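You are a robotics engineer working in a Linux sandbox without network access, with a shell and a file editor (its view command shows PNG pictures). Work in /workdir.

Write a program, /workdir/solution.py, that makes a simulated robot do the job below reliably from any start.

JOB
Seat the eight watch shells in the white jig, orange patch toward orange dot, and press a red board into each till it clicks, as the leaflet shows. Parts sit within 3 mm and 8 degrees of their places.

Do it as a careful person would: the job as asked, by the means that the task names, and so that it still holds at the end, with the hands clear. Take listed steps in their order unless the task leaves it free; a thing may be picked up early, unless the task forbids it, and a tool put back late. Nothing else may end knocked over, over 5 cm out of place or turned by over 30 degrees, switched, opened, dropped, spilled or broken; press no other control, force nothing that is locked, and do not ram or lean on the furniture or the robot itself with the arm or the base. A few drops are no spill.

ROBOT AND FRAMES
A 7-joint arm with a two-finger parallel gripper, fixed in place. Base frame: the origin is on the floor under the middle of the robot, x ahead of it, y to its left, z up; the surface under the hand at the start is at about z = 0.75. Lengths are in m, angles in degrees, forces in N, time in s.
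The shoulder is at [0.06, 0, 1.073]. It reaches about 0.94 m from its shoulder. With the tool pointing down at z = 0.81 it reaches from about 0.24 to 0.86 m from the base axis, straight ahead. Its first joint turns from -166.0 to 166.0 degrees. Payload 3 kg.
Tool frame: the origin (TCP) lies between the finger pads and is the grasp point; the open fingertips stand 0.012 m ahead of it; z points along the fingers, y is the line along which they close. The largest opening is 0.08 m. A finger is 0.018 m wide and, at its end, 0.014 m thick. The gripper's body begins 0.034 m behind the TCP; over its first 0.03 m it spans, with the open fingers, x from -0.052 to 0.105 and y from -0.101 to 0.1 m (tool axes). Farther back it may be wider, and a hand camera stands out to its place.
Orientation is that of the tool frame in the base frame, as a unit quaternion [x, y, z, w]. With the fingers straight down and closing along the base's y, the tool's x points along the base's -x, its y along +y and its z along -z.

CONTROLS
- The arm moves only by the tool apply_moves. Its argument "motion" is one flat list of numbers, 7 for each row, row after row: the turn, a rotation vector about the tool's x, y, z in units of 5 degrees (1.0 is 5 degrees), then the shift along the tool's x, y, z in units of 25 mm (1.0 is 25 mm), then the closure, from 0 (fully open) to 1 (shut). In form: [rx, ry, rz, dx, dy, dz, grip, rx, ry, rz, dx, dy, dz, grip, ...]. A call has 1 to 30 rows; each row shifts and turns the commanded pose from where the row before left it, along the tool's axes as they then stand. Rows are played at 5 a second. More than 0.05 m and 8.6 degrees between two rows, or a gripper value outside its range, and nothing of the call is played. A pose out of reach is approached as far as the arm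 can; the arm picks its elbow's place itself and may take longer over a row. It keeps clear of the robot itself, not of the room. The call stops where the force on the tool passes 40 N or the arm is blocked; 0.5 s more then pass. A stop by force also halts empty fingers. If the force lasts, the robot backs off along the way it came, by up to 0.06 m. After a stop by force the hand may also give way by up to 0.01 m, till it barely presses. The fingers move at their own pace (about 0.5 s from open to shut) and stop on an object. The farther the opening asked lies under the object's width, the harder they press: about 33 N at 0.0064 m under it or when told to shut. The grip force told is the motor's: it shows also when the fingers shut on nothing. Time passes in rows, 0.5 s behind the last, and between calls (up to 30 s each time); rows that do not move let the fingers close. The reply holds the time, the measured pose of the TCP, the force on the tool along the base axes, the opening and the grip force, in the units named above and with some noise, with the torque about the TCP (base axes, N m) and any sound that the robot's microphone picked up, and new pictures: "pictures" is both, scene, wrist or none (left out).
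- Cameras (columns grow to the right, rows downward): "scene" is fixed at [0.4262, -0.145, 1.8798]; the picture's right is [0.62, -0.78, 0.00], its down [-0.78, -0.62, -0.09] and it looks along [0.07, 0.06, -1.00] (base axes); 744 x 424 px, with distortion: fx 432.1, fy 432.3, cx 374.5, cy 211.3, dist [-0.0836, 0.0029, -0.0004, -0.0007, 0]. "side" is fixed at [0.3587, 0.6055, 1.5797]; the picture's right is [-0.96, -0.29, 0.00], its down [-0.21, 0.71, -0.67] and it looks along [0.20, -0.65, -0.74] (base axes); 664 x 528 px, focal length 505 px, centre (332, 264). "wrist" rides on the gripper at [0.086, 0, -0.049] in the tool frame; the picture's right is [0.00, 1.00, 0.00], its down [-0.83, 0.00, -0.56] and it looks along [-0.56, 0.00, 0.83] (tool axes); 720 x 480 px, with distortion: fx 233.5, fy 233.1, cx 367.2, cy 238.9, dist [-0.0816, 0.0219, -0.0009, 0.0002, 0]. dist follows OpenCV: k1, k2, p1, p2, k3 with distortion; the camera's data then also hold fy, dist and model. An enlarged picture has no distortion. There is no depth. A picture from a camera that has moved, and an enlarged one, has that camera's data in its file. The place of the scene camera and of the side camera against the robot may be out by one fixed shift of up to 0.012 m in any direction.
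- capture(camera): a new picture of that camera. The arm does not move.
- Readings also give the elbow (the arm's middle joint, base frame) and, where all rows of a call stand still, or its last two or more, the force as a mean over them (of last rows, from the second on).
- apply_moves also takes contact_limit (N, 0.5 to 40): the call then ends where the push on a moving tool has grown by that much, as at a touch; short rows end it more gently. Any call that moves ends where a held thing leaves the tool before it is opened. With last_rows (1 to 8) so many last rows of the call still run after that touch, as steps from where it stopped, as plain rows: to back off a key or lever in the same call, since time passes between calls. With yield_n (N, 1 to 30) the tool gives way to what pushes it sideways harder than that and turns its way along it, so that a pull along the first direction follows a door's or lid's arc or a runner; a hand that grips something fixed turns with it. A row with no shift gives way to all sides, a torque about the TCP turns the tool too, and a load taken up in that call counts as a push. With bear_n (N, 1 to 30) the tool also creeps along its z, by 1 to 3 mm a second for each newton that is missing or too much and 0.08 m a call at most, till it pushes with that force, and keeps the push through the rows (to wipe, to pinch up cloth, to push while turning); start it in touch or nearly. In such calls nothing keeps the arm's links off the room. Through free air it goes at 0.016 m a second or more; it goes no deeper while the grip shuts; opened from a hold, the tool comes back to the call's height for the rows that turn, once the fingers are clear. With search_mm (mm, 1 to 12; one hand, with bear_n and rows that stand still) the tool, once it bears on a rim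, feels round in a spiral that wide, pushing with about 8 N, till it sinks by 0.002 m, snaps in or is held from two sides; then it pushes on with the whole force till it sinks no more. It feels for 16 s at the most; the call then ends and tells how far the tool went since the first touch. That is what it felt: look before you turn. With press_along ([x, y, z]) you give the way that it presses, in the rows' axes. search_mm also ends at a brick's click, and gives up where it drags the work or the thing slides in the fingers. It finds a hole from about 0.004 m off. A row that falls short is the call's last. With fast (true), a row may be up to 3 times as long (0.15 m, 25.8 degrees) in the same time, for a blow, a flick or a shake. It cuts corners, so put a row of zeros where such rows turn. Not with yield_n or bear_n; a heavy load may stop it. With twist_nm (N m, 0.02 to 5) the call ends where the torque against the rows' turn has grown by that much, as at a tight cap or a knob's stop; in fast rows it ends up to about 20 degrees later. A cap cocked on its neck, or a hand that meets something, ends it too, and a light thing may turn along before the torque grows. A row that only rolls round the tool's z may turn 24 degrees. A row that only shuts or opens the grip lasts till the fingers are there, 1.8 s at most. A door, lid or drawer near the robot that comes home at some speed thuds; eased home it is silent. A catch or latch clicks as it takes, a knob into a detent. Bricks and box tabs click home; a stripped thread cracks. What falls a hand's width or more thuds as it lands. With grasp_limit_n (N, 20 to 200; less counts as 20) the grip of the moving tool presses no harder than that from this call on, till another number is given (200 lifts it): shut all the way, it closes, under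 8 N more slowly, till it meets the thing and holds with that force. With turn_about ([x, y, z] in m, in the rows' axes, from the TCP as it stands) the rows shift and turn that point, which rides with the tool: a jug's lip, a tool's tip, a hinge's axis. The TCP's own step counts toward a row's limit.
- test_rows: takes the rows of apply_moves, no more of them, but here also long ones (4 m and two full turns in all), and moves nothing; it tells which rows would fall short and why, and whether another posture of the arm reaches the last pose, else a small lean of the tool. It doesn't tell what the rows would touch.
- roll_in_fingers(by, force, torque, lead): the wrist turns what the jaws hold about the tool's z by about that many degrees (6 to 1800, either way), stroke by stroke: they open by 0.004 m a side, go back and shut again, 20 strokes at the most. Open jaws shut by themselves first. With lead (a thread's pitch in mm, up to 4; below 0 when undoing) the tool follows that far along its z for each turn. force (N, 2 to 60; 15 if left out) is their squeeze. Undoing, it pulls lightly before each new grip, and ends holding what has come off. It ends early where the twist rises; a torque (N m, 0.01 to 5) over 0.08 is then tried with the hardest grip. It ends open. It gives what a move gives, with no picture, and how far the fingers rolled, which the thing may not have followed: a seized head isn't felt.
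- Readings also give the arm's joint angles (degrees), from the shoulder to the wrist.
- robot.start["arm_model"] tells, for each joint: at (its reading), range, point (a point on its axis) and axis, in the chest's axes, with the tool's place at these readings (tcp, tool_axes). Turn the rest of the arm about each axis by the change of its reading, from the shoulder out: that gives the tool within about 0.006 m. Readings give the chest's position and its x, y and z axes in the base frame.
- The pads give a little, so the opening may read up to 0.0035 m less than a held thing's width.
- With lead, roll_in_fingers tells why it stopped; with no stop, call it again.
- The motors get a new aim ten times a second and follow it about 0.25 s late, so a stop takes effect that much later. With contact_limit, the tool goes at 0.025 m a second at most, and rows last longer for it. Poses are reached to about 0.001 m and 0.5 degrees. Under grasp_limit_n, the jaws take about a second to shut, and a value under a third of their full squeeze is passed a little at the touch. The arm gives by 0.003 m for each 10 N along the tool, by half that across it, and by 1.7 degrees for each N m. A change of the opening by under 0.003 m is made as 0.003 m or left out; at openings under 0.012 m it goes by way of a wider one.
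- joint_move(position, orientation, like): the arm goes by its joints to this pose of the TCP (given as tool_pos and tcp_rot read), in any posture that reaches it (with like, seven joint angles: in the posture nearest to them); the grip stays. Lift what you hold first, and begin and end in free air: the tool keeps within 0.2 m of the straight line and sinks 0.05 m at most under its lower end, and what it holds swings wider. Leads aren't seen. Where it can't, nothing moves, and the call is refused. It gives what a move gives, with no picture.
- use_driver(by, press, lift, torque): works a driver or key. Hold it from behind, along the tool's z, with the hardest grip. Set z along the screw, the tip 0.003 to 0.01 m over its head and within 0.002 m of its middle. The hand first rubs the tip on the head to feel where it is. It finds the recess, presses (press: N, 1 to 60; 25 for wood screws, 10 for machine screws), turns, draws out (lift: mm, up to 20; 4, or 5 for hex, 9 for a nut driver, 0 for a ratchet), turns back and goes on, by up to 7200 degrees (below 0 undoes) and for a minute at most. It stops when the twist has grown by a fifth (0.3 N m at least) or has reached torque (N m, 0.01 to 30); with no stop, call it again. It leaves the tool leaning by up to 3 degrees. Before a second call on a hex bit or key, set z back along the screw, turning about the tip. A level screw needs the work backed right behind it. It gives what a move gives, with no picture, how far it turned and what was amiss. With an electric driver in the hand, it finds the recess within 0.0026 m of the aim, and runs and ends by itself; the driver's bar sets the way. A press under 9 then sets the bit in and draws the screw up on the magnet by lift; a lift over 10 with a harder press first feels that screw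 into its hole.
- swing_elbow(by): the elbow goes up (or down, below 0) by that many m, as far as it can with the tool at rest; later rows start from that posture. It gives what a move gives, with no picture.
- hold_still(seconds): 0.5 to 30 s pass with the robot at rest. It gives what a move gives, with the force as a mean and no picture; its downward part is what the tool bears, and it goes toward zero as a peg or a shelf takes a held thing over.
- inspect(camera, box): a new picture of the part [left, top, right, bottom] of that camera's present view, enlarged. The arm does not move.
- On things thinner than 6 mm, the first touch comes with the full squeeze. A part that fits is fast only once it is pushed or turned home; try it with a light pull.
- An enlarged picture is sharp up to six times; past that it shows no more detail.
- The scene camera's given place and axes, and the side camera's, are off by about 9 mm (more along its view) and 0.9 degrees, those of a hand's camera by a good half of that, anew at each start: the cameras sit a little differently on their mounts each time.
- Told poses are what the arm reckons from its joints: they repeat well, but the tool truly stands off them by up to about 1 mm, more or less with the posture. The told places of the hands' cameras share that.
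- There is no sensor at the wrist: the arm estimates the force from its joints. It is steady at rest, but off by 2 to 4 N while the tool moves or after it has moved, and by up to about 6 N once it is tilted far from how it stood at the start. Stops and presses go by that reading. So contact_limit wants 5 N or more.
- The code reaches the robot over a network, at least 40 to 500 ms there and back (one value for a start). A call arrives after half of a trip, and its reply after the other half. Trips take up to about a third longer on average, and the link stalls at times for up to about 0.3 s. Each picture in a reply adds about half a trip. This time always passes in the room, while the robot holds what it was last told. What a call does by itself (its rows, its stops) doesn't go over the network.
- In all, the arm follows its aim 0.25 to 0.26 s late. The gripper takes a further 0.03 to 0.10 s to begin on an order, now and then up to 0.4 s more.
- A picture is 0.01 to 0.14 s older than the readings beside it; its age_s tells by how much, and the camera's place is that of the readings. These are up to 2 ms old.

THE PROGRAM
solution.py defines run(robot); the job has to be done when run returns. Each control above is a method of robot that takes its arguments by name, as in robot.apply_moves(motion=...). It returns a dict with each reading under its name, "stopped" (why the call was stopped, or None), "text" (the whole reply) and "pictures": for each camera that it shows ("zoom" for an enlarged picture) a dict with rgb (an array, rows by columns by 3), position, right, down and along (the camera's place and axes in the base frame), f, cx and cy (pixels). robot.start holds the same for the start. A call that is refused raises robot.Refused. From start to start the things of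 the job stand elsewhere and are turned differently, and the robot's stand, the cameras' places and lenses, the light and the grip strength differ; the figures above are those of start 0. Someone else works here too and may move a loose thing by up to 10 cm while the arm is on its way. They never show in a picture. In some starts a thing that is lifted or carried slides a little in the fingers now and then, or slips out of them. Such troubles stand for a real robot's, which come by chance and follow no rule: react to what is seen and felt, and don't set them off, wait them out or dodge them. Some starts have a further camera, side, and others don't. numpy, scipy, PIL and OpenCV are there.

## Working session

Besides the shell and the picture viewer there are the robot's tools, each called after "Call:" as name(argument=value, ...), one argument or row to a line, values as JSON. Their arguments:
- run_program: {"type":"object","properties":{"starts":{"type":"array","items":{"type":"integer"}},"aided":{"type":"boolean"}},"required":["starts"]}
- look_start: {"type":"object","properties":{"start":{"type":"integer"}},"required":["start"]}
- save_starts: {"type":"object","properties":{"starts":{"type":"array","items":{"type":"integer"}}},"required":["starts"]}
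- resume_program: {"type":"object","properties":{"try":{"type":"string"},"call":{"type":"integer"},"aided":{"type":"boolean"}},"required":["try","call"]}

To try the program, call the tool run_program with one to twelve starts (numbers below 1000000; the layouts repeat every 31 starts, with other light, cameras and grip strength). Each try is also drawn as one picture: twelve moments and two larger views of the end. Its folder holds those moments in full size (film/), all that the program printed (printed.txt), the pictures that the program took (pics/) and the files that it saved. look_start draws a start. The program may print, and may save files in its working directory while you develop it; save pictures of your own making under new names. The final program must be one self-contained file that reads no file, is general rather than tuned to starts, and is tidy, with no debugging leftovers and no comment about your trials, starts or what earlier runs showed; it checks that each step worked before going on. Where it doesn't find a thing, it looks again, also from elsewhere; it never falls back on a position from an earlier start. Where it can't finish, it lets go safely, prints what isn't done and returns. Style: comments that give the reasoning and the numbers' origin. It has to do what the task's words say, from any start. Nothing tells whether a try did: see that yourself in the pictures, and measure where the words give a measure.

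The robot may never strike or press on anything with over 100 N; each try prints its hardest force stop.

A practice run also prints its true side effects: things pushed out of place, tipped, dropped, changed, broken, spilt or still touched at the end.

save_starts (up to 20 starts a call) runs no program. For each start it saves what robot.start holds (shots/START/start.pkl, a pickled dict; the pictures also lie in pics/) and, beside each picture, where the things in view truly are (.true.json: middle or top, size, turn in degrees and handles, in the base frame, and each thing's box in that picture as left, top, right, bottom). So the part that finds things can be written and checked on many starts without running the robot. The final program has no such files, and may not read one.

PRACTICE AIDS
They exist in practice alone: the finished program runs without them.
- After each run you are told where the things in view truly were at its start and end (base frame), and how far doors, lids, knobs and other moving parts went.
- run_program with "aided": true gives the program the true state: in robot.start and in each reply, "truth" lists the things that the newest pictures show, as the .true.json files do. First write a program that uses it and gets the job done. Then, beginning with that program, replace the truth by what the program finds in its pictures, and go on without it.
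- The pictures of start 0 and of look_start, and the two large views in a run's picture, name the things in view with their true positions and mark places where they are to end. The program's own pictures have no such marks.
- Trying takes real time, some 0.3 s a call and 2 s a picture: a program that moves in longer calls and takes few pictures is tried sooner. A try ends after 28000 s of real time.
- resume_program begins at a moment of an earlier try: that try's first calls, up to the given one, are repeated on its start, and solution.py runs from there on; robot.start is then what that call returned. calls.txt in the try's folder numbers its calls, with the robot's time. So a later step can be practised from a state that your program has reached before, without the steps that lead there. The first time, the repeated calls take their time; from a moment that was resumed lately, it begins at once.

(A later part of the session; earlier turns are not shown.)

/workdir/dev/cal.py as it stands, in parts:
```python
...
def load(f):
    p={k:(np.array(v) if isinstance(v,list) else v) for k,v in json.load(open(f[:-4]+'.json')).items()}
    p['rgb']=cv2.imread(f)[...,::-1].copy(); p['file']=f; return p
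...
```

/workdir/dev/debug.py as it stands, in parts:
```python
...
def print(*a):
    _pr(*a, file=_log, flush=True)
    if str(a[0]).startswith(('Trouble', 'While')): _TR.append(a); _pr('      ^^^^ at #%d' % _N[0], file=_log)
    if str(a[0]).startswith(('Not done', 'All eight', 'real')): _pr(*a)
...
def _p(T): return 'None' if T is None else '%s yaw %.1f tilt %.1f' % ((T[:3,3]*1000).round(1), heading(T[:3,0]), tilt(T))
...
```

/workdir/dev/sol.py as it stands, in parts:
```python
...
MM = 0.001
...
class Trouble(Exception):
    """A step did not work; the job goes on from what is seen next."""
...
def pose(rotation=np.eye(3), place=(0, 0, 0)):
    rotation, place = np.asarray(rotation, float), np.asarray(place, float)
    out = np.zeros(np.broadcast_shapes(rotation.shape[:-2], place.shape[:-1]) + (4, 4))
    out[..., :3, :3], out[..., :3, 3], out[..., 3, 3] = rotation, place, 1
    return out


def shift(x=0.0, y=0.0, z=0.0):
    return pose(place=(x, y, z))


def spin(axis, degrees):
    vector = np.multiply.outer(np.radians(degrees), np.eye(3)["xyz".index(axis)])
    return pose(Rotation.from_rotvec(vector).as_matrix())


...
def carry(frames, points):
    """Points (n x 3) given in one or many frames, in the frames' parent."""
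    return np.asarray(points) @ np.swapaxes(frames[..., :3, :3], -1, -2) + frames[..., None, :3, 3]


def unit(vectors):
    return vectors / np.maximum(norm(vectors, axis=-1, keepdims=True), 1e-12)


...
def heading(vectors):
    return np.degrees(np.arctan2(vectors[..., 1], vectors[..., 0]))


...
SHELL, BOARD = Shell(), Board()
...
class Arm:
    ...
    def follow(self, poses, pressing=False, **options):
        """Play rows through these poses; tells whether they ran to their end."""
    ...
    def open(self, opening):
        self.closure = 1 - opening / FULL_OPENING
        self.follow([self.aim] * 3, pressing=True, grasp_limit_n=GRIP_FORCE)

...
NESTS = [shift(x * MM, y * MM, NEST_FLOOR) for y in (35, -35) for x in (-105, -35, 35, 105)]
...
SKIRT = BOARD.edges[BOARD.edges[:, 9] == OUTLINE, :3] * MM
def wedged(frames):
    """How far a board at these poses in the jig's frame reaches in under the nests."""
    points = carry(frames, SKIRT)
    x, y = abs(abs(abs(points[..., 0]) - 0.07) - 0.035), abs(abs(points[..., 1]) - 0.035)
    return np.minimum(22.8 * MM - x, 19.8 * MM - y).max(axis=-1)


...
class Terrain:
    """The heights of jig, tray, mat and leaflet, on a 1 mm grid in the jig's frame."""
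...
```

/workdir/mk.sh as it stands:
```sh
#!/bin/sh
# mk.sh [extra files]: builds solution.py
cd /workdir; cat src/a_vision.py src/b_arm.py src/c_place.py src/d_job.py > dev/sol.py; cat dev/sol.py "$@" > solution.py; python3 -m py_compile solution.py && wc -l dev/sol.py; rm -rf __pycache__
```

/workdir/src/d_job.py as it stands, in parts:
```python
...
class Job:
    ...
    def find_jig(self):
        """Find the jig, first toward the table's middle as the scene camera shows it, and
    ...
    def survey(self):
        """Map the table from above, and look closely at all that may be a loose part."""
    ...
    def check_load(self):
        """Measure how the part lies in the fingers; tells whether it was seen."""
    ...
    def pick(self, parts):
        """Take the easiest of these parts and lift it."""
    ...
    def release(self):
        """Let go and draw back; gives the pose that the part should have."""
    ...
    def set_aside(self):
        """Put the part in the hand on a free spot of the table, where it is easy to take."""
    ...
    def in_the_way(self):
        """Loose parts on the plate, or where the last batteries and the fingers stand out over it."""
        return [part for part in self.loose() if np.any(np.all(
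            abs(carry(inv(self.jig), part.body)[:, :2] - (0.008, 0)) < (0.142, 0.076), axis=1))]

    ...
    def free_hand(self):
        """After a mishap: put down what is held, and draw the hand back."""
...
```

```bash
cd /workdir && cat dev/t3.py && cat dev/debug.py && cat dev/ed.py && ls runs | tail -20 && cat runs/013_start2/log.txt | tail -40
```

```text
def slide_free(self):
    arm = self.arm
    print('closed', arm.opening, arm.reading['gripper_force'], arm.reading['ft_force'])
    self.check_load()
    L = inv(self.jig) @ arm.tool @ self.load.pose
    print('at', _p(L), wedged(L))
    if wedged(L) < -MM: return
    way = way_out(L); print('to', _p(way[-1]))
    held = self.load.pose
    for i, W in enumerate(way):
        ok = arm.follow(line(arm.aim, self.jig @ W @ inv(held), 1.5 * MM), pressing=True)
        print('  step', i, 'F', arm.reading['ft_force'], 'M', arm.reading['moment'], 'w', arm.opening)
        if i % 4 == 3 or not ok:
            self.check_load(); L = inv(self.jig) @ arm.tool @ self.load.pose; print('  now', _p(L), wedged(L))
        if not ok: break
    for i in range(4):
        arm.follow([shift(z=0.002) @ arm.aim], pressing=True); print('  lift F', arm.reading['ft_force'], 'w', arm.opening)
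Job.slide_free = slide_free
_sg = Terrain.sightings
Terrain.sightings = lambda s, v: [(k, p) for k, p in _sg(s, v) if k is BOARD and norm(p - s.jig[:3, 3]) < 0.26]
def _run(robot):
    job = Job(robot); job.find_jig(); job.survey()
    for _ in range(len(job.in_the_way())):
        try:
            job.pick(job.in_the_way()); job.check_load(); job.set_aside()
        except Trouble as t:
            print('Trouble', t); job.free_hand()


# ======== practice-only logging ========
import time as _time, traceback as _tb, pickle as _pk
np.set_printoptions(suppress=True, linewidth=200)
_J = []
_calls = open('readings.txt', 'w')
_pr, _log, _TR = print, open('log.txt', 'w'), []
def print(*a):
    _pr(*a, file=_log, flush=True)
    if str(a[0]).startswith(('Trouble', 'While')): _TR.append(a); _pr('      ^^^^ at #%d' % _N[0], file=_log)
    if str(a[0]).startswith(('Not done', 'All eight', 'real')): _pr(*a)
def _t(): return '%6.1f' % _J[0].arm.reading['time_s'] if _J else ''
def _p(T): return 'None' if T is None else '%s yaw %.1f tilt %.1f' % ((T[:3,3]*1000).round(1), heading(T[:3,0]), tilt(T))
_N = [0]
def _wrap(cls, name, after=None, before=None):
    f = getattr(cls, name) if isinstance(cls, type) else cls[name]
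    def g(*a, **k):
        if before: print(_t(), '#%d' % _N[0], name, '>', before(*a, **k))
        r = f(*a, **k)
        if after:
            s = after(r, *a, **k)
            if s is not None: print(_t(), '#%d' % _N[0], '  ', name, s)
        return r
    if isinstance(cls, type): setattr(cls, name, g)
    else: cls[name] = g
_S = [0]
_rf = refine
def refine(*a, **k):
    r = _rf(*a, **k); _S[0] = max(_S[0], r[0]); return r
def _share():
    s = _S[0]; _S[0] = 0; return 'share %.2f' % s
_wrap(Job, '__init__', lambda r, s, robot: _J.append(s))
_wrap(Job, 'fill', before=lambda s, k, n: '======== %s %d' % (k.name, n))
_wrap(Job, 'look_at', lambda r, s, k, p, **kw: '%s near %s: %s %s' % (k.name, p.round(3), _p(r), _share()))
_wrap(Job, 'look_again', lambda r, s, k, g, *a: '%s: %s %s | vs guess %s' % (k.name, _p(r), _share(), '' if r is None else _p(inv(g) @ r)))
_wrap(Job, 'pick', lambda r, s, parts: 'held %s w %.1f joints %s' % (_p(inv(s.load.pose) @ DOWN), s.arm.opening*1000, s.arm.reading['joint angles']))
_wrap(Job, 'set_aside', lambda r, s: _p(r.pose), before=lambda s: 'ASIDE')
_wrap(Job, 'find_seat', lambda r, s, k, n: 'vs nest ' + _p(inv(s.jig @ NESTS[n]) @ r) + str(s.arm.reading['joint angles']))
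_wrap(Job, 'note', lambda r, s, k, f: None if r is None or r.nest is None else 'IN NEST %d %s %s' % (r.nest, k.name, _p(inv(s.jig @ NESTS[r.nest]) @ f)))
def _sv(r, s):
    h = s.heights(); cv2.imwrite('map%d.png' % s.surveys, np.uint8(np.clip((h - s.terrain.table) * 7000 + 30, 0, 255))[::-1])
    _pk.dump(dict(jig=s.jig, corr=s.arm.correction, heights=cv2.imencode('.png', np.uint16(s.terrain.heights*10000))[1], parts=[(p.kind.name, p.pose, p.nest) for p in s.parts]), open('survey%d.pkl' % s.surveys, 'wb'))
    return 'SURVEY blue %s leaflet %s parts %s' % ([_p(b) for b in s.terrain.blue], None if s.terrain.leaflet is None else s.terrain.leaflet[:2].round(3).tolist(), Counter(p.kind.name for p in s.parts))
_wrap(Job, 'survey', _sv)
_wrap(Arm, 'feel', lambda r, s, g, *a, **k: 'left %s F %s %s' % (((s.tool[:3,3]-g[:3,3])*1000).round(1), s.reading['ft_force'], s.reading['stopped'] or ''))
def _fo(r, s, poses, pressing=False, **k):
    R = s.reading
    if R['stopped'] or R.get('heard'): return 'stopped=%s heard=%s F %s at %s j %s' % (R['stopped'], R.get('heard'), R['ft_force'], R['tool_pos'], R['joint angles'])
_wrap(Arm, 'follow', _fo)
_wrap(globals(), 'spot_jig', lambda r, v: _p(r))
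def _cal(r, views, jig):
    out = 'corr %s %s jig %s' % (Rotation.from_matrix(r[0][:3,:3]).as_rotvec(degrees=True).round(2), (r[0][:3,3]*1000).round(2), _p(r[1]))
    for v in views:
        d = measure_dots(v, r[1]); m = dot_misses(v, r[1], d).reshape(-1, 2)
        out += '\n      %d dots' % len(d) + ('' if not d else ' mean %s sd %s' % (m.mean(0).round(2), m.std(0).round(2)))
    return out
_wrap(globals(), 'calibrate', _cal)
class _R:
    def __init__(s, r): s.r = r; s.start = r.start; s.Refused = r.Refused
    def __getattr__(s, n):
        def f(**k):
            r = getattr(s.r, n)(**k); _N[0] += 1
            _pr(_N[0], n, len(k.get('motion', [])) // 7, *[r.get(q) for q in ('tool_pos', 'tcp_rot', 'ft_force', 'gripper_width', 'gripper_force', 'joint angles', 'stopped')], file=_calls, flush=True)
            return r
        return f
_run = run
def run(robot):
    t = _time.time(); c = _time.process_time()
    _run(_R(robot)); print('real', round(_time.time() - t), 'cpu', round(_time.process_time() - c), 'troubles', len(_TR))
A='/workdir/src/a_vision.py'; B='/workdir/src/b_arm.py'; C='/workdir/src/c_place.py'; J='/workdir/src/d_job.py'
def sub(f,a,b,n=1):
    s=open(f).read(); assert s.count(a)==n,(f,a,s.count(a)); open(f,'w').write(s.replace(a,b))
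def between(f,a,b,new):
    s=open(f).read(); assert s.count(a)==1,(a,s.count(a)); i=s.index(a); j=s.index(b,i+1) if b else len(s); open(f,'w').write(s[:i]+new+s[j:])
010_start8
010_start9
011_start0
011_start10
011_start11
011_start12
011_start2
011_start3
011_start4
011_start5
011_start6
011_start7
011_start8
011_start9
012_start0
013_start12
013_start14
013_start2
013_start3
013_start8
      3 dots mean [-0.04  0.23] sd [0.   0.02]
      5 dots mean [0.06 0.02] sd [0.08 0.03]
      7 dots mean [0.08 0.02] sd [0.11 0.05]
      4 dots mean [-0.03  0.01] sd [0.03 0.03]
  59.5 #31    look_at board near [ 0.644 -0.124  0.756]: [ 641.7 -122.7  752.7] yaw -36.8 tilt 7.3 share 0.83
  62.3 #33    look_at board near [ 0.72  -0.134  0.756]: [ 724.1 -152.7  753.6] yaw -32.0 tilt 9.7 share 0.87
  72.0 #38    look_at board near [ 0.67  -0.016  0.772]: [680.7 -16.7 761.8] yaw 156.8 tilt 3.2 share 0.71
  75.3 #40    look_at board near [0.558 0.04  0.756]: [550.5  37.7 755.1] yaw 29.8 tilt 13.9 share 0.83
  78.2 #42    look_at board near [ 0.536 -0.076  0.756]: [539.5 -75.9 751.4] yaw -154.5 tilt 0.8 share 0.85
  78.2 #42    survey SURVEY blue ['[582.7 352.9 750.2] yaw 16.8 tilt 0.0', '[ 698.8 -271.1  750.2] yaw 179.9 tilt 0.0'] leaflet [[0.865, 0.269, 0.75], [0.863, -0.161, 0.75]] parts Counter({'board': 5})
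  89.2 #45    look_again board: [680.2 -16.9 762.2] yaw 156.9 tilt 2.6 share 0.73 | vs guess [0.3 0.4 0.5] yaw 0.1 tilt 0.8
  96.9 #49    feel left [0.  0.3 1.3] F [-2.2, -0.5, 5.6] 
closed 0.0028 22.9 [-3.8, 1.2, 4.0]
  98.7 #51    look_again board: [680.4 -17.1 762.2] yaw 156.8 tilt 3.3 share 0.61 | vs guess [-1.1  0.7 -0.5] yaw -0.0 tilt 0.6
at [71.1 20.5  0.1] yaw -113.2 tilt 3.3 0.00480836000925966
to [67.1  0.5  0.1] yaw -118.2 tilt 3.3
  step 0 F [5.6, -1.0, 1.0] M [0.06, 0.12, -0.03] w 0.0028
  step 1 F [10.3, -0.2, 0.9] M [-0.09, 0.19, -0.01] w 0.0028
  step 2 F [15.2, -1.8, 0.9] M [-0.12, 0.06, 0.16] w 0.0028
  step 3 F [19.3, -0.9, 0.7] M [-0.15, 0.06, 0.17] w 0.0028
 103.4 #56    look_again board: [680.6 -16.  762.3] yaw 156.2 tilt 3.4 share 0.63 | vs guess [ 0.  -0.2  0.1] yaw 0.8 tilt 0.8
  now [70.  20.7  0.2] yaw -113.8 tilt 3.4 0.003806598379428136
  step 4 F [24.5, -2.4, 0.6] M [0.03, -0.04, 0.19] w 0.0028
  step 5 F [28.3, -1.6, -0.4] M [-0.22, -0.02, 0.23] w 0.0028
  step 6 F [34.2, -3.4, -2.0] M [-0.16, -0.08, 0.27] w 0.0028
  step 7 F [35.9, -5.3, -2.3] M [-0.08, -0.01, 0.26] w 0.0028
 108.5 #61    look_again board: [680.2 -15.2 762.2] yaw 155.2 tilt 3.4 share 0.65 | vs guess [ 0.1 -0.4 -0.7] yaw 0.3 tilt 0.9
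  now [69.2 20.3  0. ] yaw -114.8 tilt 3.4 0.0032782266819798324
 110.1 #62    follow stopped=stopped in row 2: the force on the tool passed its limit at 42 N (the readings are from after the stop); the commanded pose is now the measured one heard=None F [5.3, -1.7, 1.0] at [0.6529, -0.0032, 0.7862] j [1.6, 33.0, -3.9, 123.7, -31.5, 10.9, -39.9]
  step 8 F [5.3, -1.7, 1.0] M [-0.14, 0.12, 0.11] w 0.0028
 110.1 #63    look_again board: [680.  -15.2 762.3] yaw 155.0 tilt 3.5 share 0.67 | vs guess [0.2 0.1 0.1] yaw -0.3 tilt 0.2
  now [69.2 20.1  0.2] yaw -114.9 tilt 3.5 0.003123999820322562
  lift F [5.1, -1.0, 0.9] w 0.0028
  lift F [6.6, -0.7, -2.1] w 0.0028
  lift F [8.4, -0.4, -6.0] w 0.0028
  lift F [9.9, 0.2, -10.3] w 0.0028
 117.0 #69    follow stopped=stopped in row 6: the held thing left the tool; the commanded pose is now the measured one heard=None F [-0.6, -0.7, 0.7] at [0.6524, -0.0034, 0.8019] j [0.9, 30.7, -3.0, 124.6, -30.9, 12.4, -40.8]
Trouble stopped in row 6: the held thing left the tool; the commanded pose is now the measured one
      ^^^^ at #69
real 66 cpu 5 troubles 1
```

```bash
cd /workdir && cat > dev/t4.py <<'EOF'
def depths(L):
    p = carry(L, SKIRT)
    out = []
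    for n in NESTS:
        q = abs(p[:, :2] - n[:2, 3]); d = np.minimum(22.8*MM - q[:, 0], 19.8*MM - q[:, 1]).max()
        if d > -3*MM: out.append('%d,%d:%.1f' % (n[0,3]/MM, n[1,3]/MM, d/MM))
    return out
def slide_free(self):
    arm = self.arm; R = self.jig[:3, :3]
    def where(tag):
        ok = self.check_load(); L = inv(self.jig) @ arm.tool @ self.load.pose
        print('@@', '%.1f' % arm.reading['time_s'], tag, _p(L), 'n', (L[:2,2]*57).round(1), depths(L), 'F', (-(np.array(arm.reading['ft_force']) - idle) @ R).round(0), 'M', (-np.array(arm.reading['moment']) @ R).round(2), 'w %.1f' % (arm.opening*1000), arm.reading['gripper_force'], '' if ok else 'UNSEEN')
        return L
    idle = np.zeros(3)
    L = where('start')
    if wedged(L) < -MM: return
    arm.follow([arm.aim]*3, pressing=True, grasp_limit_n=200)
    def pull(f, n=4):
        for i in range(n):
            now = -(np.array(arm.reading['ft_force']) - idle)
            d = (R @ np.array(f, float) - now) / np.array([4., 4., 3.]) * MM
            d *= min(1, 3*MM/norm(d))
            arm.follow([shift(*d) @ arm.aim]*3, pressing=True)
    g = np.array([wedged(shift(*-e*0.2*MM) @ L) - wedged(shift(*e*0.2*MM) @ L) for e in np.eye(3)]); g = unit(g)
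    for F in (12, 22, 30):
        pull(F*g); where('pull %d %s' % (F, g.round(1)))
        for i in range(2):
            arm.reading = self.robot.hold_still(seconds=5); L = where('  held')
        if wedged(L) < 0.8*MM: break
    pull((0,0,0)); where('relaxed')
    for F in (8, 14, 19):
        pull((0,0,F), 3); where('lift %d' % F)
        arm.reading = self.robot.hold_still(seconds=5); L = where('  held')
        if L[2,3] > 5*MM: return
    pull((0,0,0)); where('relaxed')
    self.release(); raise Trouble('stuck')
Job.slide_free = slide_free
_sg = Terrain.sightings
Terrain.sightings = lambda s, v: [(k, p) for k, p in _sg(s, v) if k is BOARD and norm(p - s.jig[:3, 3]) < 0.26]
def _run(robot):
    job = Job(robot); job.find_jig(); job.survey()
    for _ in range(len(job.in_the_way())):
        try:
            job.pick(job.in_the_way()); job.check_load(); job.set_aside()
        except Trouble as t:
            print('Trouble', t); job.free_hand()
EOF
./mk.sh dev/debug.py dev/t4.py
```

```text
1381 dev/sol.py
```

Call:
run_program(
  starts=[2,3,8,12],
  aided=true,
)

```text
start 2: the program ran to its end; ended at 194 s after 107 calls; force stops 0; side effects: none; picture: runs/014_start2/film.png
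truly, at the start (base frame, m): bare watch shell middle [0.492, 0.37, 0.759], turned -68.0 degrees; bare watch shell middle [0.511, 0.299, 0.759], turned -75.0 degrees; bare watch shell middle [0.546, 0.384, 0.759], turned 94.0 degrees; bare watch shell middle [0.566, 0.313, 0.759], turned -77.0 degrees; bare watch shell middle [0.601, 0.399, 0.759], turned -86.0 degrees; bare watch shell middle [0.62, 0.328, 0.759], turned 109.0 degrees; bare watch shell middle [0.655, 0.413, 0.759], turned -77.0 degrees; bare watch shell middle [0.674, 0.342, 0.759], turned -65.0 degrees; red watch board middle [0.807, -0.421, 0.761], turned 76.0 degrees; red watch board middle [0.529, -0.073, 0.761], turned -155.0 degrees; red watch board middle [0.643, -0.136, 0.762], turned -37.0 degrees; red watch board middle [0.728, -0.165, 0.763], turned -32.0 degrees; red watch board middle [0.558, 0.033, 0.767], turned 30.0 degrees; red watch board middle [0.52, -0.235, 0.761], turned 53.0 degrees; red watch board middle [0.697, -0.328, 0.765], turned -21.0 degrees; red watch board middle [0.676, -0.008, 0.773], turned 157.0 degrees
truly, at the end (base frame, m): bare watch shell middle [0.492, 0.37, 0.759], turned -68.0 degrees; bare watch shell middle [0.511, 0.299, 0.759], turned -75.0 degrees; bare watch shell middle [0.546, 0.384, 0.759], turned 94.0 degrees; bare watch shell middle [0.566, 0.313, 0.759], turned -77.0 degrees; bare watch shell middle [0.601, 0.399, 0.759], turned -86.0 degrees; bare watch shell middle [0.62, 0.328, 0.759], turned 109.0 degrees; bare watch shell middle [0.655, 0.413, 0.759], turned -77.0 degrees; bare watch shell middle [0.674, 0.342, 0.759], turned -65.0 degrees; red watch board middle [0.807, -0.421, 0.761], turned 76.0 degrees; red watch board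 middle [0.529, -0.073, 0.761], turned -155.0 degrees; red watch board middle [0.643, -0.136, 0.762], turned -37.0 degrees; red watch board middle [0.728, -0.165, 0.763], turned -32.0 degrees; red watch board middle [0.558, 0.033, 0.767], turned 30.0 degrees; red watch board middle [0.52, -0.235, 0.761], turned 53.0 degrees; red watch board middle [0.697, -0.328, 0.765], turned -21.0 degrees; red watch board middle [0.688, -0.006, 0.773], turned 157.0 degrees
real 136 cpu 10 troubles 1

start 3: the program ran to its end; ended at 194 s after 106 calls; force stops 0; side effects: none; picture: runs/014_start3/film.png
truly, at the start (base frame, m): bare watch shell middle [0.206, 0.678, 0.759], turned -28.0 degrees; bare watch shell middle [0.266, 0.635, 0.759], turned -35.0 degrees; bare watch shell middle [0.238, 0.724, 0.759], turned 133.0 degrees; bare watch shell middle [0.298, 0.68, 0.759], turned -38.0 degrees; bare watch shell middle [0.271, 0.769, 0.759], turned -47.0 degrees; bare watch shell middle [0.331, 0.726, 0.759], turned 148.0 degrees; bare watch shell middle [0.304, 0.814, 0.759], turned -37.0 degrees; bare watch shell middle [0.364, 0.771, 0.759], turned -26.0 degrees; red watch board middle [0.604, 0.549, 0.761], turned 104.0 degrees; red watch board middle [0.714, 0.053, 0.762], turned -97.0 degrees; red watch board middle [0.91, 0.215, 0.773], turned -101.0 degrees; red watch board middle [0.626, 0.473, 0.774], turned 145.0 degrees; red watch board middle [0.593, 0.276, 0.761], turned -166.0 degrees; red watch board middle [0.665, 0.115, 0.762], turned 127.0 degrees; red watch board middle [0.629, 0.361, 0.773], turned -179.0 degrees; red watch board middle [0.794, 0.298, 0.765], turned 13.0 degrees
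truly, at the end (base frame, m): bare watch shell middle [0.206, 0.678, 0.759], turned -28.0 degrees; bare watch shell middle [0.266, 0.635, 0.759], turned -35.0 degrees; bare watch shell middle [0.238, 0.724, 0.759], turned 133.0 degrees; bare watch shell middle [0.298, 0.68, 0.759], turned -38.0 degrees; bare watch shell middle [0.271, 0.769, 0.759], turned -47.0 degrees; bare watch shell middle [0.331, 0.726, 0.759], turned 148.0 degrees; bare watch shell middle [0.304, 0.814, 0.759], turned -37.0 degrees; bare watch shell middle [0.364, 0.771, 0.759], turned -26.0 degrees; red watch board middle [0.604, 0.549, 0.761], turned 104.0 degrees; red watch board middle [0.714, 0.053, 0.762], turned -97.0 degrees; red watch board middle [0.91, 0.215, 0.773], turned -101.0 degrees; red watch board middle [0.46, 0.355, 0.761], turned 45.0 degrees; red watch board middle [0.593, 0.276, 0.761], turned -166.0 degrees; red watch board middle [0.665, 0.115, 0.762], turned 127.0 degrees; red watch board middle [0.517, 0.3, 0.761], turned 45.0 degrees; red watch board middle [0.794, 0.298, 0.765], turned 13.0 degrees
real 127 cpu 7 troubles 0

start 8: the program ran to its end; ended at 266 s after 153 calls; force stops 0; side effects: none; picture: runs/014_start8/film.png
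truly, at the start (base frame, m): bare watch shell middle [0.55, 0.358, 0.759], turned -81.0 degrees; bare watch shell middle [0.553, 0.284, 0.759], turned -88.0 degrees; bare watch shell middle [0.606, 0.36, 0.759], turned 81.0 degrees; bare watch shell middle [0.609, 0.286, 0.759], turned -90.0 degrees; bare watch shell middle [0.662, 0.362, 0.759], turned -99.0 degrees; bare watch shell middle [0.665, 0.288, 0.759], turned 96.0 degrees; bare watch shell middle [0.718, 0.364, 0.759], turned -89.0 degrees; bare watch shell middle [0.721, 0.29, 0.759], turned -78.0 degrees; red watch board middle [0.693, -0.094, 0.772], turned 7.0 degrees; red watch board middle [0.727, -0.163, 0.761], turned -106.0 degrees; red watch board middle [0.636, -0.02, 0.774], turned -4.0 degrees; red watch board middle [0.639, -0.25, 0.773], turned 154.0 degrees; red watch board middle [0.698, -0.406, 0.762], turned 105.0 degrees; red watch board middle [0.893, -0.271, 0.761], turned 153.0 degrees; red watch board middle [0.543, -0.135, 0.761], turned 38.0 degrees; red watch board middle [0.781, -0.035, 0.761], turned -91.0 degrees
truly, at the end (base frame, m): bare watch shell middle [0.55, 0.358, 0.759], turned -81.0 degrees; bare watch shell middle [0.553, 0.284, 0.759], turned -88.0 degrees; bare watch shell middle [0.606, 0.36, 0.759], turned 81.0 degrees; bare watch shell middle [0.609, 0.286, 0.759], turned -90.0 degrees; bare watch shell middle [0.662, 0.362, 0.759], turned -99.0 degrees; bare watch shell middle [0.665, 0.288, 0.759], turned 96.0 degrees; bare watch shell middle [0.718, 0.364, 0.759], turned -89.0 degrees; bare watch shell middle [0.721, 0.29, 0.759], turned -78.0 degrees; red watch board middle [0.481, -0.319, 0.761], turned -45.0 degrees; red watch board middle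 [0.727, -0.163, 0.761], turned -106.0 degrees; red watch board middle [0.634, -0.022, 0.774], turned -3.0 degrees; red watch board middle [0.639, -0.25, 0.773], turned 154.0 degrees; red watch board middle [0.698, -0.406, 0.762], turned 105.0 degrees; red watch board middle [0.893, -0.271, 0.761], turned 153.0 degrees; red watch board middle [0.543, -0.135, 0.761], turned 38.0 degrees; red watch board middle [0.781, -0.035, 0.761], turned -91.0 degrees
real 188 cpu 12 troubles 1

start 12: the program ran to its end; ended at 188 s after 101 calls; force stops 0; side effects: none; picture: runs/014_start12/film.png
truly, at the start (base frame, m): bare watch shell middle [0.454, 0.31, 0.759], turned -86.0 degrees; bare watch shell middle [0.449, 0.236, 0.759], turned -93.0 degrees; bare watch shell middle [0.51, 0.306, 0.759], turned 76.0 degrees; bare watch shell middle [0.505, 0.232, 0.759], turned -96.0 degrees; bare watch shell middle [0.566, 0.303, 0.759], turned -104.0 degrees; bare watch shell middle [0.561, 0.229, 0.759], turned 90.0 degrees; bare watch shell middle [0.622, 0.299, 0.759], turned -95.0 degrees; bare watch shell middle [0.617, 0.226, 0.759], turned -84.0 degrees; red watch board middle [0.482, -0.362, 0.761], turned -91.0 degrees; red watch board middle [0.586, -0.11, 0.773], turned -169.0 degrees; red watch board middle [0.45, -0.058, 0.761], turned -41.0 degrees; red watch board middle [0.739, -0.496, 0.761], turned 3.0 degrees; red watch board middle [0.639, -0.499, 0.762], turned -23.0 degrees; red watch board middle [0.854, -0.324, 0.761], turned -171.0 degrees; red watch board middle [0.828, -0.389, 0.761], turned 75.0 degrees; red watch board middle [0.696, -0.337, 0.773], turned 123.0 degrees
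truly, at the end (base frame, m): bare watch shell middle [0.454, 0.31, 0.759], turned -86.0 degrees; bare watch shell middle [0.449, 0.236, 0.759], turned -93.0 degrees; bare watch shell middle [0.51, 0.306, 0.759], turned 76.0 degrees; bare watch shell middle [0.505, 0.232, 0.759], turned -96.0 degrees; bare watch shell middle [0.566, 0.303, 0.759], turned -104.0 degrees; bare watch shell middle [0.561, 0.229, 0.759], turned 90.0 degrees; bare watch shell middle [0.622, 0.299, 0.759], turned -95.0 degrees; bare watch shell middle [0.617, 0.226, 0.759], turned -84.0 degrees; red watch board middle [0.482, -0.362, 0.761], turned -91.0 degrees; red watch board middle [0.585, -0.11, 0.773], turned -170.0 degrees; red watch board middle [0.45, -0.058, 0.761], turned -41.0 degrees; red watch board middle [0.739, -0.496, 0.761], turned 3.0 degrees; red watch board middle [0.639, -0.499, 0.762], turned -23.0 degrees; red watch board middle [0.854, -0.324, 0.761], turned -171.0 degrees; red watch board middle [0.828, -0.389, 0.761], turned 75.0 degrees; red watch board middle [0.696, -0.337, 0.773], turned 123.0 degrees
real 137 cpu 9 troubles 1
```

```bash
cd /workdir && for s in 2 3 8 12; do echo "== $s"; grep -E "^@@|stopped=|Trouble" runs/014_start$s/log.txt | cut -c1-210 | sed 's/^@@ //'; done
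```

```text
== 2
92.2 start [70.9 20.2  0.1] yaw -113.3 tilt 3.4 n [ 3.1 -1.3] ['35,35:1.7', '105,35:4.6'] F [-1.  7. -5.] M [-0.02 -0.23  0.01] w 2.8 22.4 
98.7 pull 12 [-1.  0.  0.] [69.  21.   0.2] yaw -113.9 tilt 3.2 n [ 3.  -1.3] ['35,35:3.7', '105,35:2.8'] F [-10.  -2.  -0.] M [-0.08 -0.23  0.18] w 2.5 43.9 
104.8   held [69.2 21.2  0.4] yaw -113.6 tilt 3.3 n [ 3.1 -1. ] ['35,35:3.5', '105,35:2.9'] F [-9. -3.  1.] M [-0.1  -0.24  0.11] w 2.5 43.9 
110.9   held [69.3 21.5  0.7] yaw -113.4 tilt 3.3 n [ 3.2 -0.7] ['35,35:3.4', '105,35:3.0'] F [-10.  -5.   1.] M [-0.12 -0.25  0.09] w 2.5 44.1 
116.2 pull 22 [-1.  0.  0.] [69.1 22.4  0.4] yaw -114.4 tilt 3.3 n [ 3.1 -1.1] ['35,35:4.1', '105,35:2.9'] F [-20.  -3.   1.] M [-0.14 -0.27  0.22] w 2.5 44.4 
122.4   held [69.1 22.8  0.1] yaw -114.8 tilt 3.5 n [ 3.2 -1.5] ['35,35:4.1', '105,35:3.0'] F [-19.  -5.   2.] M [-0.17 -0.22  0.3 ] w 2.5 44.3 
128.4   held [69.1 23.4  0.1] yaw -114.9 tilt 3.8 n [ 3.4 -1.5] ['35,35:4.2', '105,35:3.0'] F [-19.  -6.   2.] M [-0.18 -0.21  0.32] w 2.5 43.9 
133.8 pull 30 [-1.  0.  0.] [69.2 24.1  0.1] yaw -116.0 tilt 3.5 n [ 2.9 -1.9] ['35,35:4.7', '105,35:3.1'] F [-27.  -1.   0.] M [-0.33 -0.12  0.44] w 2.5 43.8 
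140.0   held [69.  25.2  0.1] yaw -116.6 tilt 3.8 n [ 3.1 -2.1] ['35,35:5.4', '105,35:3.0'] F [-27.  -4.   1.] M [-0.32 -0.09  0.52] w 2.8 44.3 
146.1   held [69.4 26.1  0.2] yaw -116.7 tilt 4.0 n [ 3.3 -2.1] ['35,35:5.2', '105,35:3.4'] F [-27.  -6.   2.] M [-0.34 -0.09  0.53] w 2.8 44.1 
151.5 relaxed [69.2 26.9  0.5] yaw -115.7 tilt 4.0 n [ 3.6 -1.7] ['35,35:5.7', '105,35:3.1'] F [-8. -0. -0.] M [-0.26 -0.1   0.46] w 2.8 44.2 
155.7 lift 8 [69.  27.6  0. ] yaw -114.4 tilt 3.6 n [ 3.4 -1.3] ['35,35:5.6', '105,35:2.9'] F [-2. -1.  9.] M [-0.3  -0.19  0.18] w 2.5 44.7 
161.7   held [69.  28.5  0.1] yaw -113.6 tilt 3.7 n [ 3.3 -1.5] ['35,35:5.6', '105,35:2.7'] F [-3. -3.  9.] M [-0.29 -0.24  0.03] w 2.5 44.6 
165.8 lift 14 [69.1 28.9  0.3] yaw -113.1 tilt 3.7 n [ 3.5 -1.1] ['35,35:5.8', '105,35:2.8'] F [ 1.  2. 17.] M [-0.18 -0.24 -0.05] w 2.5 43.1 
171.9   held [68.8 29.9  0.5] yaw -112.9 tilt 3.8 n [ 3.7 -1.1] ['35,35:6.2', '105,35:2.5'] F [ 1.  0. 18.] M [-0.23 -0.21 -0.07] w 2.5 44.5 
176.1 lift 19 [68.8 30.4  0.3] yaw -113.0 tilt 4.1 n [ 3.9 -1.1] ['35,35:6.2', '105,35:2.5'] F [-0. -0. 19.] M [-0.24 -0.17 -0.06] w 2.5 44.6 
182.2   held [68.8 31.2  0.2] yaw -112.9 tilt 3.9 n [ 3.6 -1.3] ['35,35:6.7', '105,35:2.5'] F [-1. -3. 19.] M [-0.21 -0.15 -0.06] w 2.5 44.0 
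187.2 relaxed [68.8 31.7  0.3] yaw -113.1 tilt 3.7 n [ 3.4 -1.4] ['35,35:6.7', '105,35:2.5'] F [-1. -1.  0.] M [-0.26 -0.16 -0.07] w 2.5 43.9 
Trouble stuck
== 3
82.0 start [69.4 62.6  0.3] yaw -171.1 tilt 5.1 n [ 2.5 -4.4] ['35,35:2.7', '105,35:1.2'] F [ 2.  1. -0.] M [-0.01 -0.13 -0.04] w 2.9 18.3 
88.7 pull 12 [1. 0. 0.] [71.7 58.4 -1.8] yaw -171.0 tilt 4.6 n [ 2.3 -4. ] ['35,35:1.3', '105,35:4.3'] F [ 7. 12. -1.] M [-0.35  0.06  0.01] w 4.2 29.5 UNSEEN
94.8   held [70.6 65.5 -0.3] yaw -178.6 tilt 1.3 n [ 0.1 -1.3] ['35,35:2.1', '105,35:0.4'] F [ 6.  9. -1.] M [-0.2   0.13  0.07] w 3.3 28.6 
101.0   held [71.3 66.4 -0.1] yaw -178.6 tilt 1.6 n [ 0.3 -1.6] ['35,35:1.4', '105,35:0.5'] F [ 5.  7. -1.] M [-0.23  0.12  0.05] w 3.3 28.7 
106.6 pull 22 [1. 0. 0.] [72.6 66.7 -0.2] yaw -177.5 tilt 1.8 n [ 0.4 -1.8] ['35,35:0.4', '105,35:0.5'] F [17.  0.  1.] M [-0.3   0.06 -0.04] w 3.3 29.8 
112.8   held [75.3 66.7  0.8] yaw -176.9 tilt 3.5 n [ 2.2 -2.7] ['35,35:-2.3', '105,35:0.5'] F [12.  2. -1.] M [-0.09 -0.08 -0.1 ] w 3.1 28.8 
119.1   held [77.4 66.8  0.3] yaw -175.7 tilt 3.2 n [ 1.6 -2.7] ['105,35:0.5'] F [ 8.  2. -1.] M [-0.09  0.04 -0.1 ] w 2.9 29.3 
124.6 relaxed [77.9 66.7  0.3] yaw -173.6 tilt 2.9 n [ 1.3 -2.5] ['105,35:0.4'] F [1. 1. 2.] M [-0.13  0.06 -0.12] w 2.9 29.2 
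128.9 lift 8 [79.3 70.9 10.6] yaw -171.6 tilt 4.7 n [ 2.4 -4. ] [] F [-1.  2. -1.] M [-0.07  0.2  -0.06] w 2.9 28.7 
135.0   held [79.5 72.  17.1] yaw -171.4 tilt 4.9 n [ 2.5 -4.1] [] F [-2.  1. -1.] M [ 0.06 -0.17 -0.15] w 2.6 28.8 UNSEEN
170.6 start [152.5  -9.9   0.3] yaw -133.8 tilt 0.2 n [-0.2 -0.2] [] F [-1.  1. -4.] M [-0.14  0.04 -0.33] w 2.9 18.0 
== 8
101.9 start [139.8  23.4  -0.4] yaw 96.6 tilt 1.1 n [-1.   0.2] ['105,35:2.5'] F [-0. -2. -1.] M [-0.14  0.   -0.04] w 2.9 16.1 
108.0 pull 12 [1. 0. 0.] [141.3  23.2  -0.2] yaw 96.3 tilt 1.0 n [-0.9  0.3] ['105,35:0.9'] F [ 9.  1. -1.] M [-0.09 -0.11  0.12] w 2.7 27.4 
113.7   held [147.7  23.6   0.4] yaw 97.0 tilt 1.3 n [-1.1 -0.7] [] F [-0.  1. -0.] M [-0.07 -0.01  0.  ] w 2.7 27.1 
119.4   held [147.5  23.6   0.1] yaw 97.1 tilt 1.3 n [-1.  -0.8] [] F [-0.  1. -0.] M [-0.05 -0.01 -0.03] w 2.7 27.5 
124.5 relaxed [147.2  22.6   0.9] yaw 97.1 tilt 1.2 n [-0.9 -0.7] [] F [0. 1. 1.] M [-0.11  0.02 -0.01] w 2.7 27.0 
128.4 lift 8 [147.5  21.7   6.9] yaw 97.0 tilt 1.2 n [-0.7 -0.9] [] F [0. 1. 2.] M [-0.02 -0.01 -0.05] w 2.7 27.0 
134.3   held [147.6  21.7   6.9] yaw 96.8 tilt 1.3 n [-0.7 -1.1] [] F [1. 1. 2.] M [-0.03 -0.01 -0.04] w 2.7 26.9 
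166.0 start [ 67.  -30.8  -0.3] yaw 85.8 tilt 5.8 n [-5.8 -0.1] ['35,-35:4.3', '105,-35:-1.4'] F [-2. -1. -1.] M [-0.07  0.05 -0.18] w 2.9 16.7 UNSEEN
172.4 pull 12 [1. 0. 0.] [ 68.8 -31.3   0.1] yaw 85.9 tilt 5.5 n [-5.5  0.1] ['35,-35:2.6', '105,-35:0.3'] F [10.  1. -0.] M [-0.07  0.11 -0.11] w 2.7 27.2 UNSEEN
178.4   held [ 68.7 -31.4   0.1] yaw 86.0 tilt 5.5 n [-5.5  0.1] ['35,-35:2.7', '105,-35:0.2'] F [10.  1. -0.] M [-0.07  0.13 -0.14] w 2.7 26.9 UNSEEN
184.4   held [ 68.7 -31.5   0.1] yaw 86.0 tilt 5.5 n [-5.5  0.1] ['35,-35:2.7', '105,-35:0.2'] F [10.  1. -0.] M [-0.06  0.11 -0.15] w 2.7 26.2 UNSEEN
189.6 pull 22 [1. 0. 0.] [ 68.7 -32.    0.2] yaw 86.0 tilt 5.2 n [-5.1  0.1] ['35,-35:2.6', '105,-35:0.3'] F [21.  1. -0.] M [-0.07  0.03 -0.01] w 2.7 27.2 UNSEEN
195.6   held [ 68.7 -32.1   0.2] yaw 86.0 tilt 5.2 n [-5.1  0.1] ['35,-35:2.6', '105,-35:0.3'] F [21.  1. -0.] M [-0.07  0.04  0.  ] w 2.7 26.7 UNSEEN
201.7   held [ 68.8 -32.2   0.2] yaw 86.0 tilt 5.2 n [-5.1  0.1] ['35,-35:2.5', '105,-35:0.4'] F [21.  1. -0.] M [-0.06  0.03  0.01] w 2.7 26.8 UNSEEN
206.8 pull 30 [1. 0. 0.] [ 68.9 -32.4   0.2] yaw 86.0 tilt 5.0 n [-5.   0.1] ['35,-35:2.4', '105,-35:0.4'] F [29.  0. -0.] M [-0.05 -0.01  0.1 ] w 2.7 27.0 UNSEEN
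212.9   held [ 69.1 -32.4  -0. ] yaw 86.0 tilt 5.0 n [-5.   0.1] ['35,-35:2.2', '105,-35:0.6'] F [29.  1. -0.] M [-0.05 -0.01  0.11] w 2.7 26.8 UNSEEN
219.0   held [ 69.1 -32.5  -0. ] yaw 86.0 tilt 5.0 n [-5.   0.1] ['35,-35:2.2', '105,-35:0.6'] F [29.  1. -0.] M [-0.05 -0.02  0.12] w 2.7 27.2 UNSEEN
224.2 relaxed [ 68.8 -32.6  -0. ] yaw 85.9 tilt 5.4 n [-5.4  0. ] ['35,-35:2.5', '105,-35:0.4'] F [ 9. -0. -0.] M [-0.05  0.08 -0.15] w 2.7 27.2 UNSEEN
228.2 lift 8 [ 68.6 -32.9   0. ] yaw 86.0 tilt 5.7 n [-5.7  0.2] ['35,-35:2.7', '105,-35:0.1'] F [1. 3. 9.] M [-0.05  0.13 -0.27] w 2.7 27.6 UNSEEN
234.2   held [ 68.5 -32.5  -0. ] yaw 86.1 tilt 5.7 n [-5.7 -0. ] ['35,-35:2.8', '105,-35:0.0'] F [ 0.  3. 10.] M [-0.07  0.13 -0.3 ] w 2.7 27.4 UNSEEN
238.2 lift 14 [ 68.6 -32.9  -0. ] yaw 86.0 tilt 5.7 n [-5.7  0. ] ['35,-35:2.7', '105,-35:0.1'] F [ 1. -2. 15.] M [-0.1   0.15 -0.25] w 2.7 26.9 UNSEEN
244.2   held [ 68.5 -33.2   0.1] yaw 86.1 tilt 5.7 n [-5.7 -0. ] ['35,-35:2.8', '105,-35:0.0'] F [ 1.  1. 16.] M [-0.11  0.15 -0.27] w 2.7 26.8 UNSEEN
248.3 lift 19 [ 68.5 -33.3   0.1] yaw 86.1 tilt 5.8 n [-5.8  0.1] ['35,-35:2.9', '105,-35:-0.0'] F [-2.  1. 19.] M [-0.09  0.22 -0.3 ] w 2.7 26.8 UNSEEN
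254.4   held [ 68.5 -33.4   0.1] yaw 86.1 tilt 5.8 n [-5.8  0.1] ['35,-35:2.9', '105,-35:-0.0'] F [-2.  1. 19.] M [-0.1   0.21 -0.32] w 2.7 27.2 UNSEEN
259.7 relaxed [ 68.4 -33.2  -0.1] yaw 86.1 tilt 5.6 n [-5.6 -0.1] ['35,-35:2.9', '105,-35:-0.1'] F [-2.  1. -0.] M [-0.05  0.05 -0.32] w 2.7 26.9 UNSEEN
Trouble stuck
== 12
83.1 start [ 68.5 -15.5  -0.4] yaw -79.3 tilt 3.7 n [3.4 1.3] ['35,-35:1.9', '105,-35:1.8'] F [-1.  5.  2.] M [-0.13  0.03  0.12] w 2.7 17.6 
89.8 pull 12 [0.9 0.3 0. ] [ 68.9 -15.4  -0.3] yaw -78.7 tilt 3.2 n [3.  1.1] ['35,-35:1.6', '105,-35:2.3'] F [10.  5. -0.] M [-0.17 -0.05  0.04] w 2.6 29.0 
96.1   held [ 68.9 -15.5  -0.3] yaw -78.6 tilt 3.2 n [2.9 1.3] ['35,-35:1.5', '105,-35:2.3'] F [10.  5. -0.] M [-0.13 -0.07  0.  ] w 2.6 29.3 
102.3   held [ 68.9 -15.5  -0.2] yaw -78.6 tilt 3.4 n [3.  1.5] ['35,-35:1.6', '105,-35:2.3'] F [10.  5. -0.] M [-0.11 -0.08  0.02] w 2.6 28.9 
107.8 pull 22 [0.9 0.3 0. ] [ 68.9 -15.5  -0.2] yaw -78.1 tilt 3.5 n [3.2 1.5] ['35,-35:1.5', '105,-35:2.4'] F [20.  9. -1.] M [-0.1  -0.09 -0.01] w 2.6 28.7 
114.0   held [ 68.7 -15.3  -0.4] yaw -78.0 tilt 3.4 n [3.1 1.4] ['35,-35:1.7', '105,-35:2.2'] F [20.  8. -1.] M [-0.11 -0.12 -0.05] w 2.6 28.9 
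120.2   held [ 68.4 -15.1  -0.6] yaw -78.0 tilt 3.6 n [3.3 1.4] ['35,-35:1.9', '105,-35:1.9'] F [20.  8. -1.] M [-0.11 -0.13 -0.04] w 2.6 29.2 
125.7 pull 30 [0.9 0.3 0. ] [ 68.5 -15.   -0.3] yaw -77.8 tilt 3.4 n [3.1 1.3] ['35,-35:1.9', '105,-35:2.1'] F [28.  7.  2.] M [-0.09 -0.2  -0.08] w 2.6 28.6 
131.9   held [ 68.3 -14.9  -0.6] yaw -77.7 tilt 3.6 n [3.4 1.3] ['35,-35:1.9', '105,-35:1.9'] F [28.  7.  2.] M [-0.1  -0.24 -0.07] w 2.6 28.8 
138.1   held [ 68.4 -14.9  -0.3] yaw -77.7 tilt 3.5 n [3.2 1.2] ['35,-35:1.8', '105,-35:2.0'] F [28.  6.  2.] M [-0.12 -0.25 -0.08] w 2.6 29.2 
143.7 relaxed [ 68.5 -15.4  -0.5] yaw -78.8 tilt 3.4 n [3.2 1.2] ['35,-35:1.9', '105,-35:1.9'] F [ 6. -0.  0.] M [-0.11 -0.32 -0.05] w 2.6 28.9 
148.0 lift 8 [ 68.7 -15.4  -0.1] yaw -79.4 tilt 2.9 n [2.7 0.9] ['35,-35:1.8', '105,-35:1.9'] F [2. 1. 6.] M [-0.13 -0.23  0.07] w 2.6 29.6 
154.2   held [ 68.2 -15.4  -0.7] yaw -79.5 tilt 3.3 n [3.1 0.9] ['35,-35:2.0', '105,-35:1.4'] F [2. 2. 6.] M [-0.12 -0.19  0.09] w 2.6 28.8 
158.6 lift 14 [ 68.9 -15.9  -0.5] yaw -79.7 tilt 3.3 n [3.1 1.2] ['35,-35:1.6', '105,-35:2.0'] F [ 1.  2. 18.] M [-0.11 -0.18  0.13] w 2.7 28.4 
164.8   held [ 69.2 -16.2  -0. ] yaw -79.6 tilt 3.2 n [2.8 1.5] ['35,-35:1.5', '105,-35:2.4'] F [ 1.  3. 18.] M [-0.11 -0.17  0.15] w 2.7 28.9 
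169.0 lift 19 [ 68.6 -16.5  -0.1] yaw -79.6 tilt 3.2 n [2.9 1.4] ['35,-35:1.8', '105,-35:1.8'] F [ 1.  0. 20.] M [-0.12 -0.14  0.17] w 2.7 28.5 
175.2   held [ 68.7 -16.7  -0.2] yaw -79.8 tilt 3.1 n [2.8 1.3] ['35,-35:2.0', '105,-35:1.8'] F [ 1.  1. 20.] M [-0.12 -0.14  0.16] w 2.7 29.2 
180.7 relaxed [ 68.8 -16.7  -0.4] yaw -79.9 tilt 3.2 n [2.9 1.2] ['35,-35:1.9', '105,-35:1.9'] F [-1.  1. -0.] M [-0.15 -0.15  0.17] w 2.7 29.2 
Trouble stuck
```

```bash
cd /workdir && python3 - <<'EOF'
s=open('dev/t4.py').read()
i=s.index("    g = np.array([wedged("); j=s.index("Job.slide_free = slide_free")
new='''    if norm(L[0,3] - 0.07) > 0.01 or abs(L[1,3]) > 0.05:
        self.release(); raise Trouble('skip')
    def turn(axis, deg, f=(0,0,0)):
        for i in range(int(abs(deg)/2)):
            c = (arm.aim @ self.load.pose)[:3, 3]
            T = pose(R, c)
            arm.follow([T @ spin(axis, 2*np.sign(deg)) @ inv(T) @ arm.aim]*2, pressing=True); pull(f, 1)
    def hold(s=4): arm.reading = self.robot.hold_still(seconds=s)
    for f in ((0,20,0), (0,-20,0)):
        pull(f, 7); where('pull %s' % (f,)); hold(); L = where('  held')
    pull((0,0,0)); L = where('relaxed')
    off = (heading(L[:3,0]) + 45) % 90 - 45
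    turn('z', -np.sign(off) * (min(abs(off), 14) + 4)); where('yawed'); hold(); L = where('  held')
    turn('z', np.sign(off) * 2); L = where('back')
    for f in ((0,20,0), (0,-20,0)):
        pull(f, 7); hold(); L = where('pull %s' % (f,))
    pull((0,0,12), 5); hold(); L = where('lift')
    side = np.sign(L[1,0])  # motor toward +x if > 0
    for k in range(2):
        turn('y', -side*10, (0,0,10)); hold(); L = where('roll')
    if L[2,3] > 6*MM: return
    for k in range(2):
        turn('x', side*6, (0,0,10)); hold(); L = where('pitch')
    if L[2,3] > 6*MM: return
    pull((0,0,0)); where('relaxed')
    self.release(); raise Trouble('stuck')
'''
s=s[:i]+new+s[j:]
s=s.replace("for _ in range(len(job.in_the_way())):","for _ in range(1):").replace("job.pick(job.in_the_way())","job.pick([min(job.in_the_way(), key=lambda p: norm(p.place - job.jig[:3,3]))])").replace("< 0.26]","< 0.1]")
open('dev/t5.py','w').write(s)
EOF
./mk.sh dev/debug.py dev/t5.py
```

```text
1381 dev/sol.py
```

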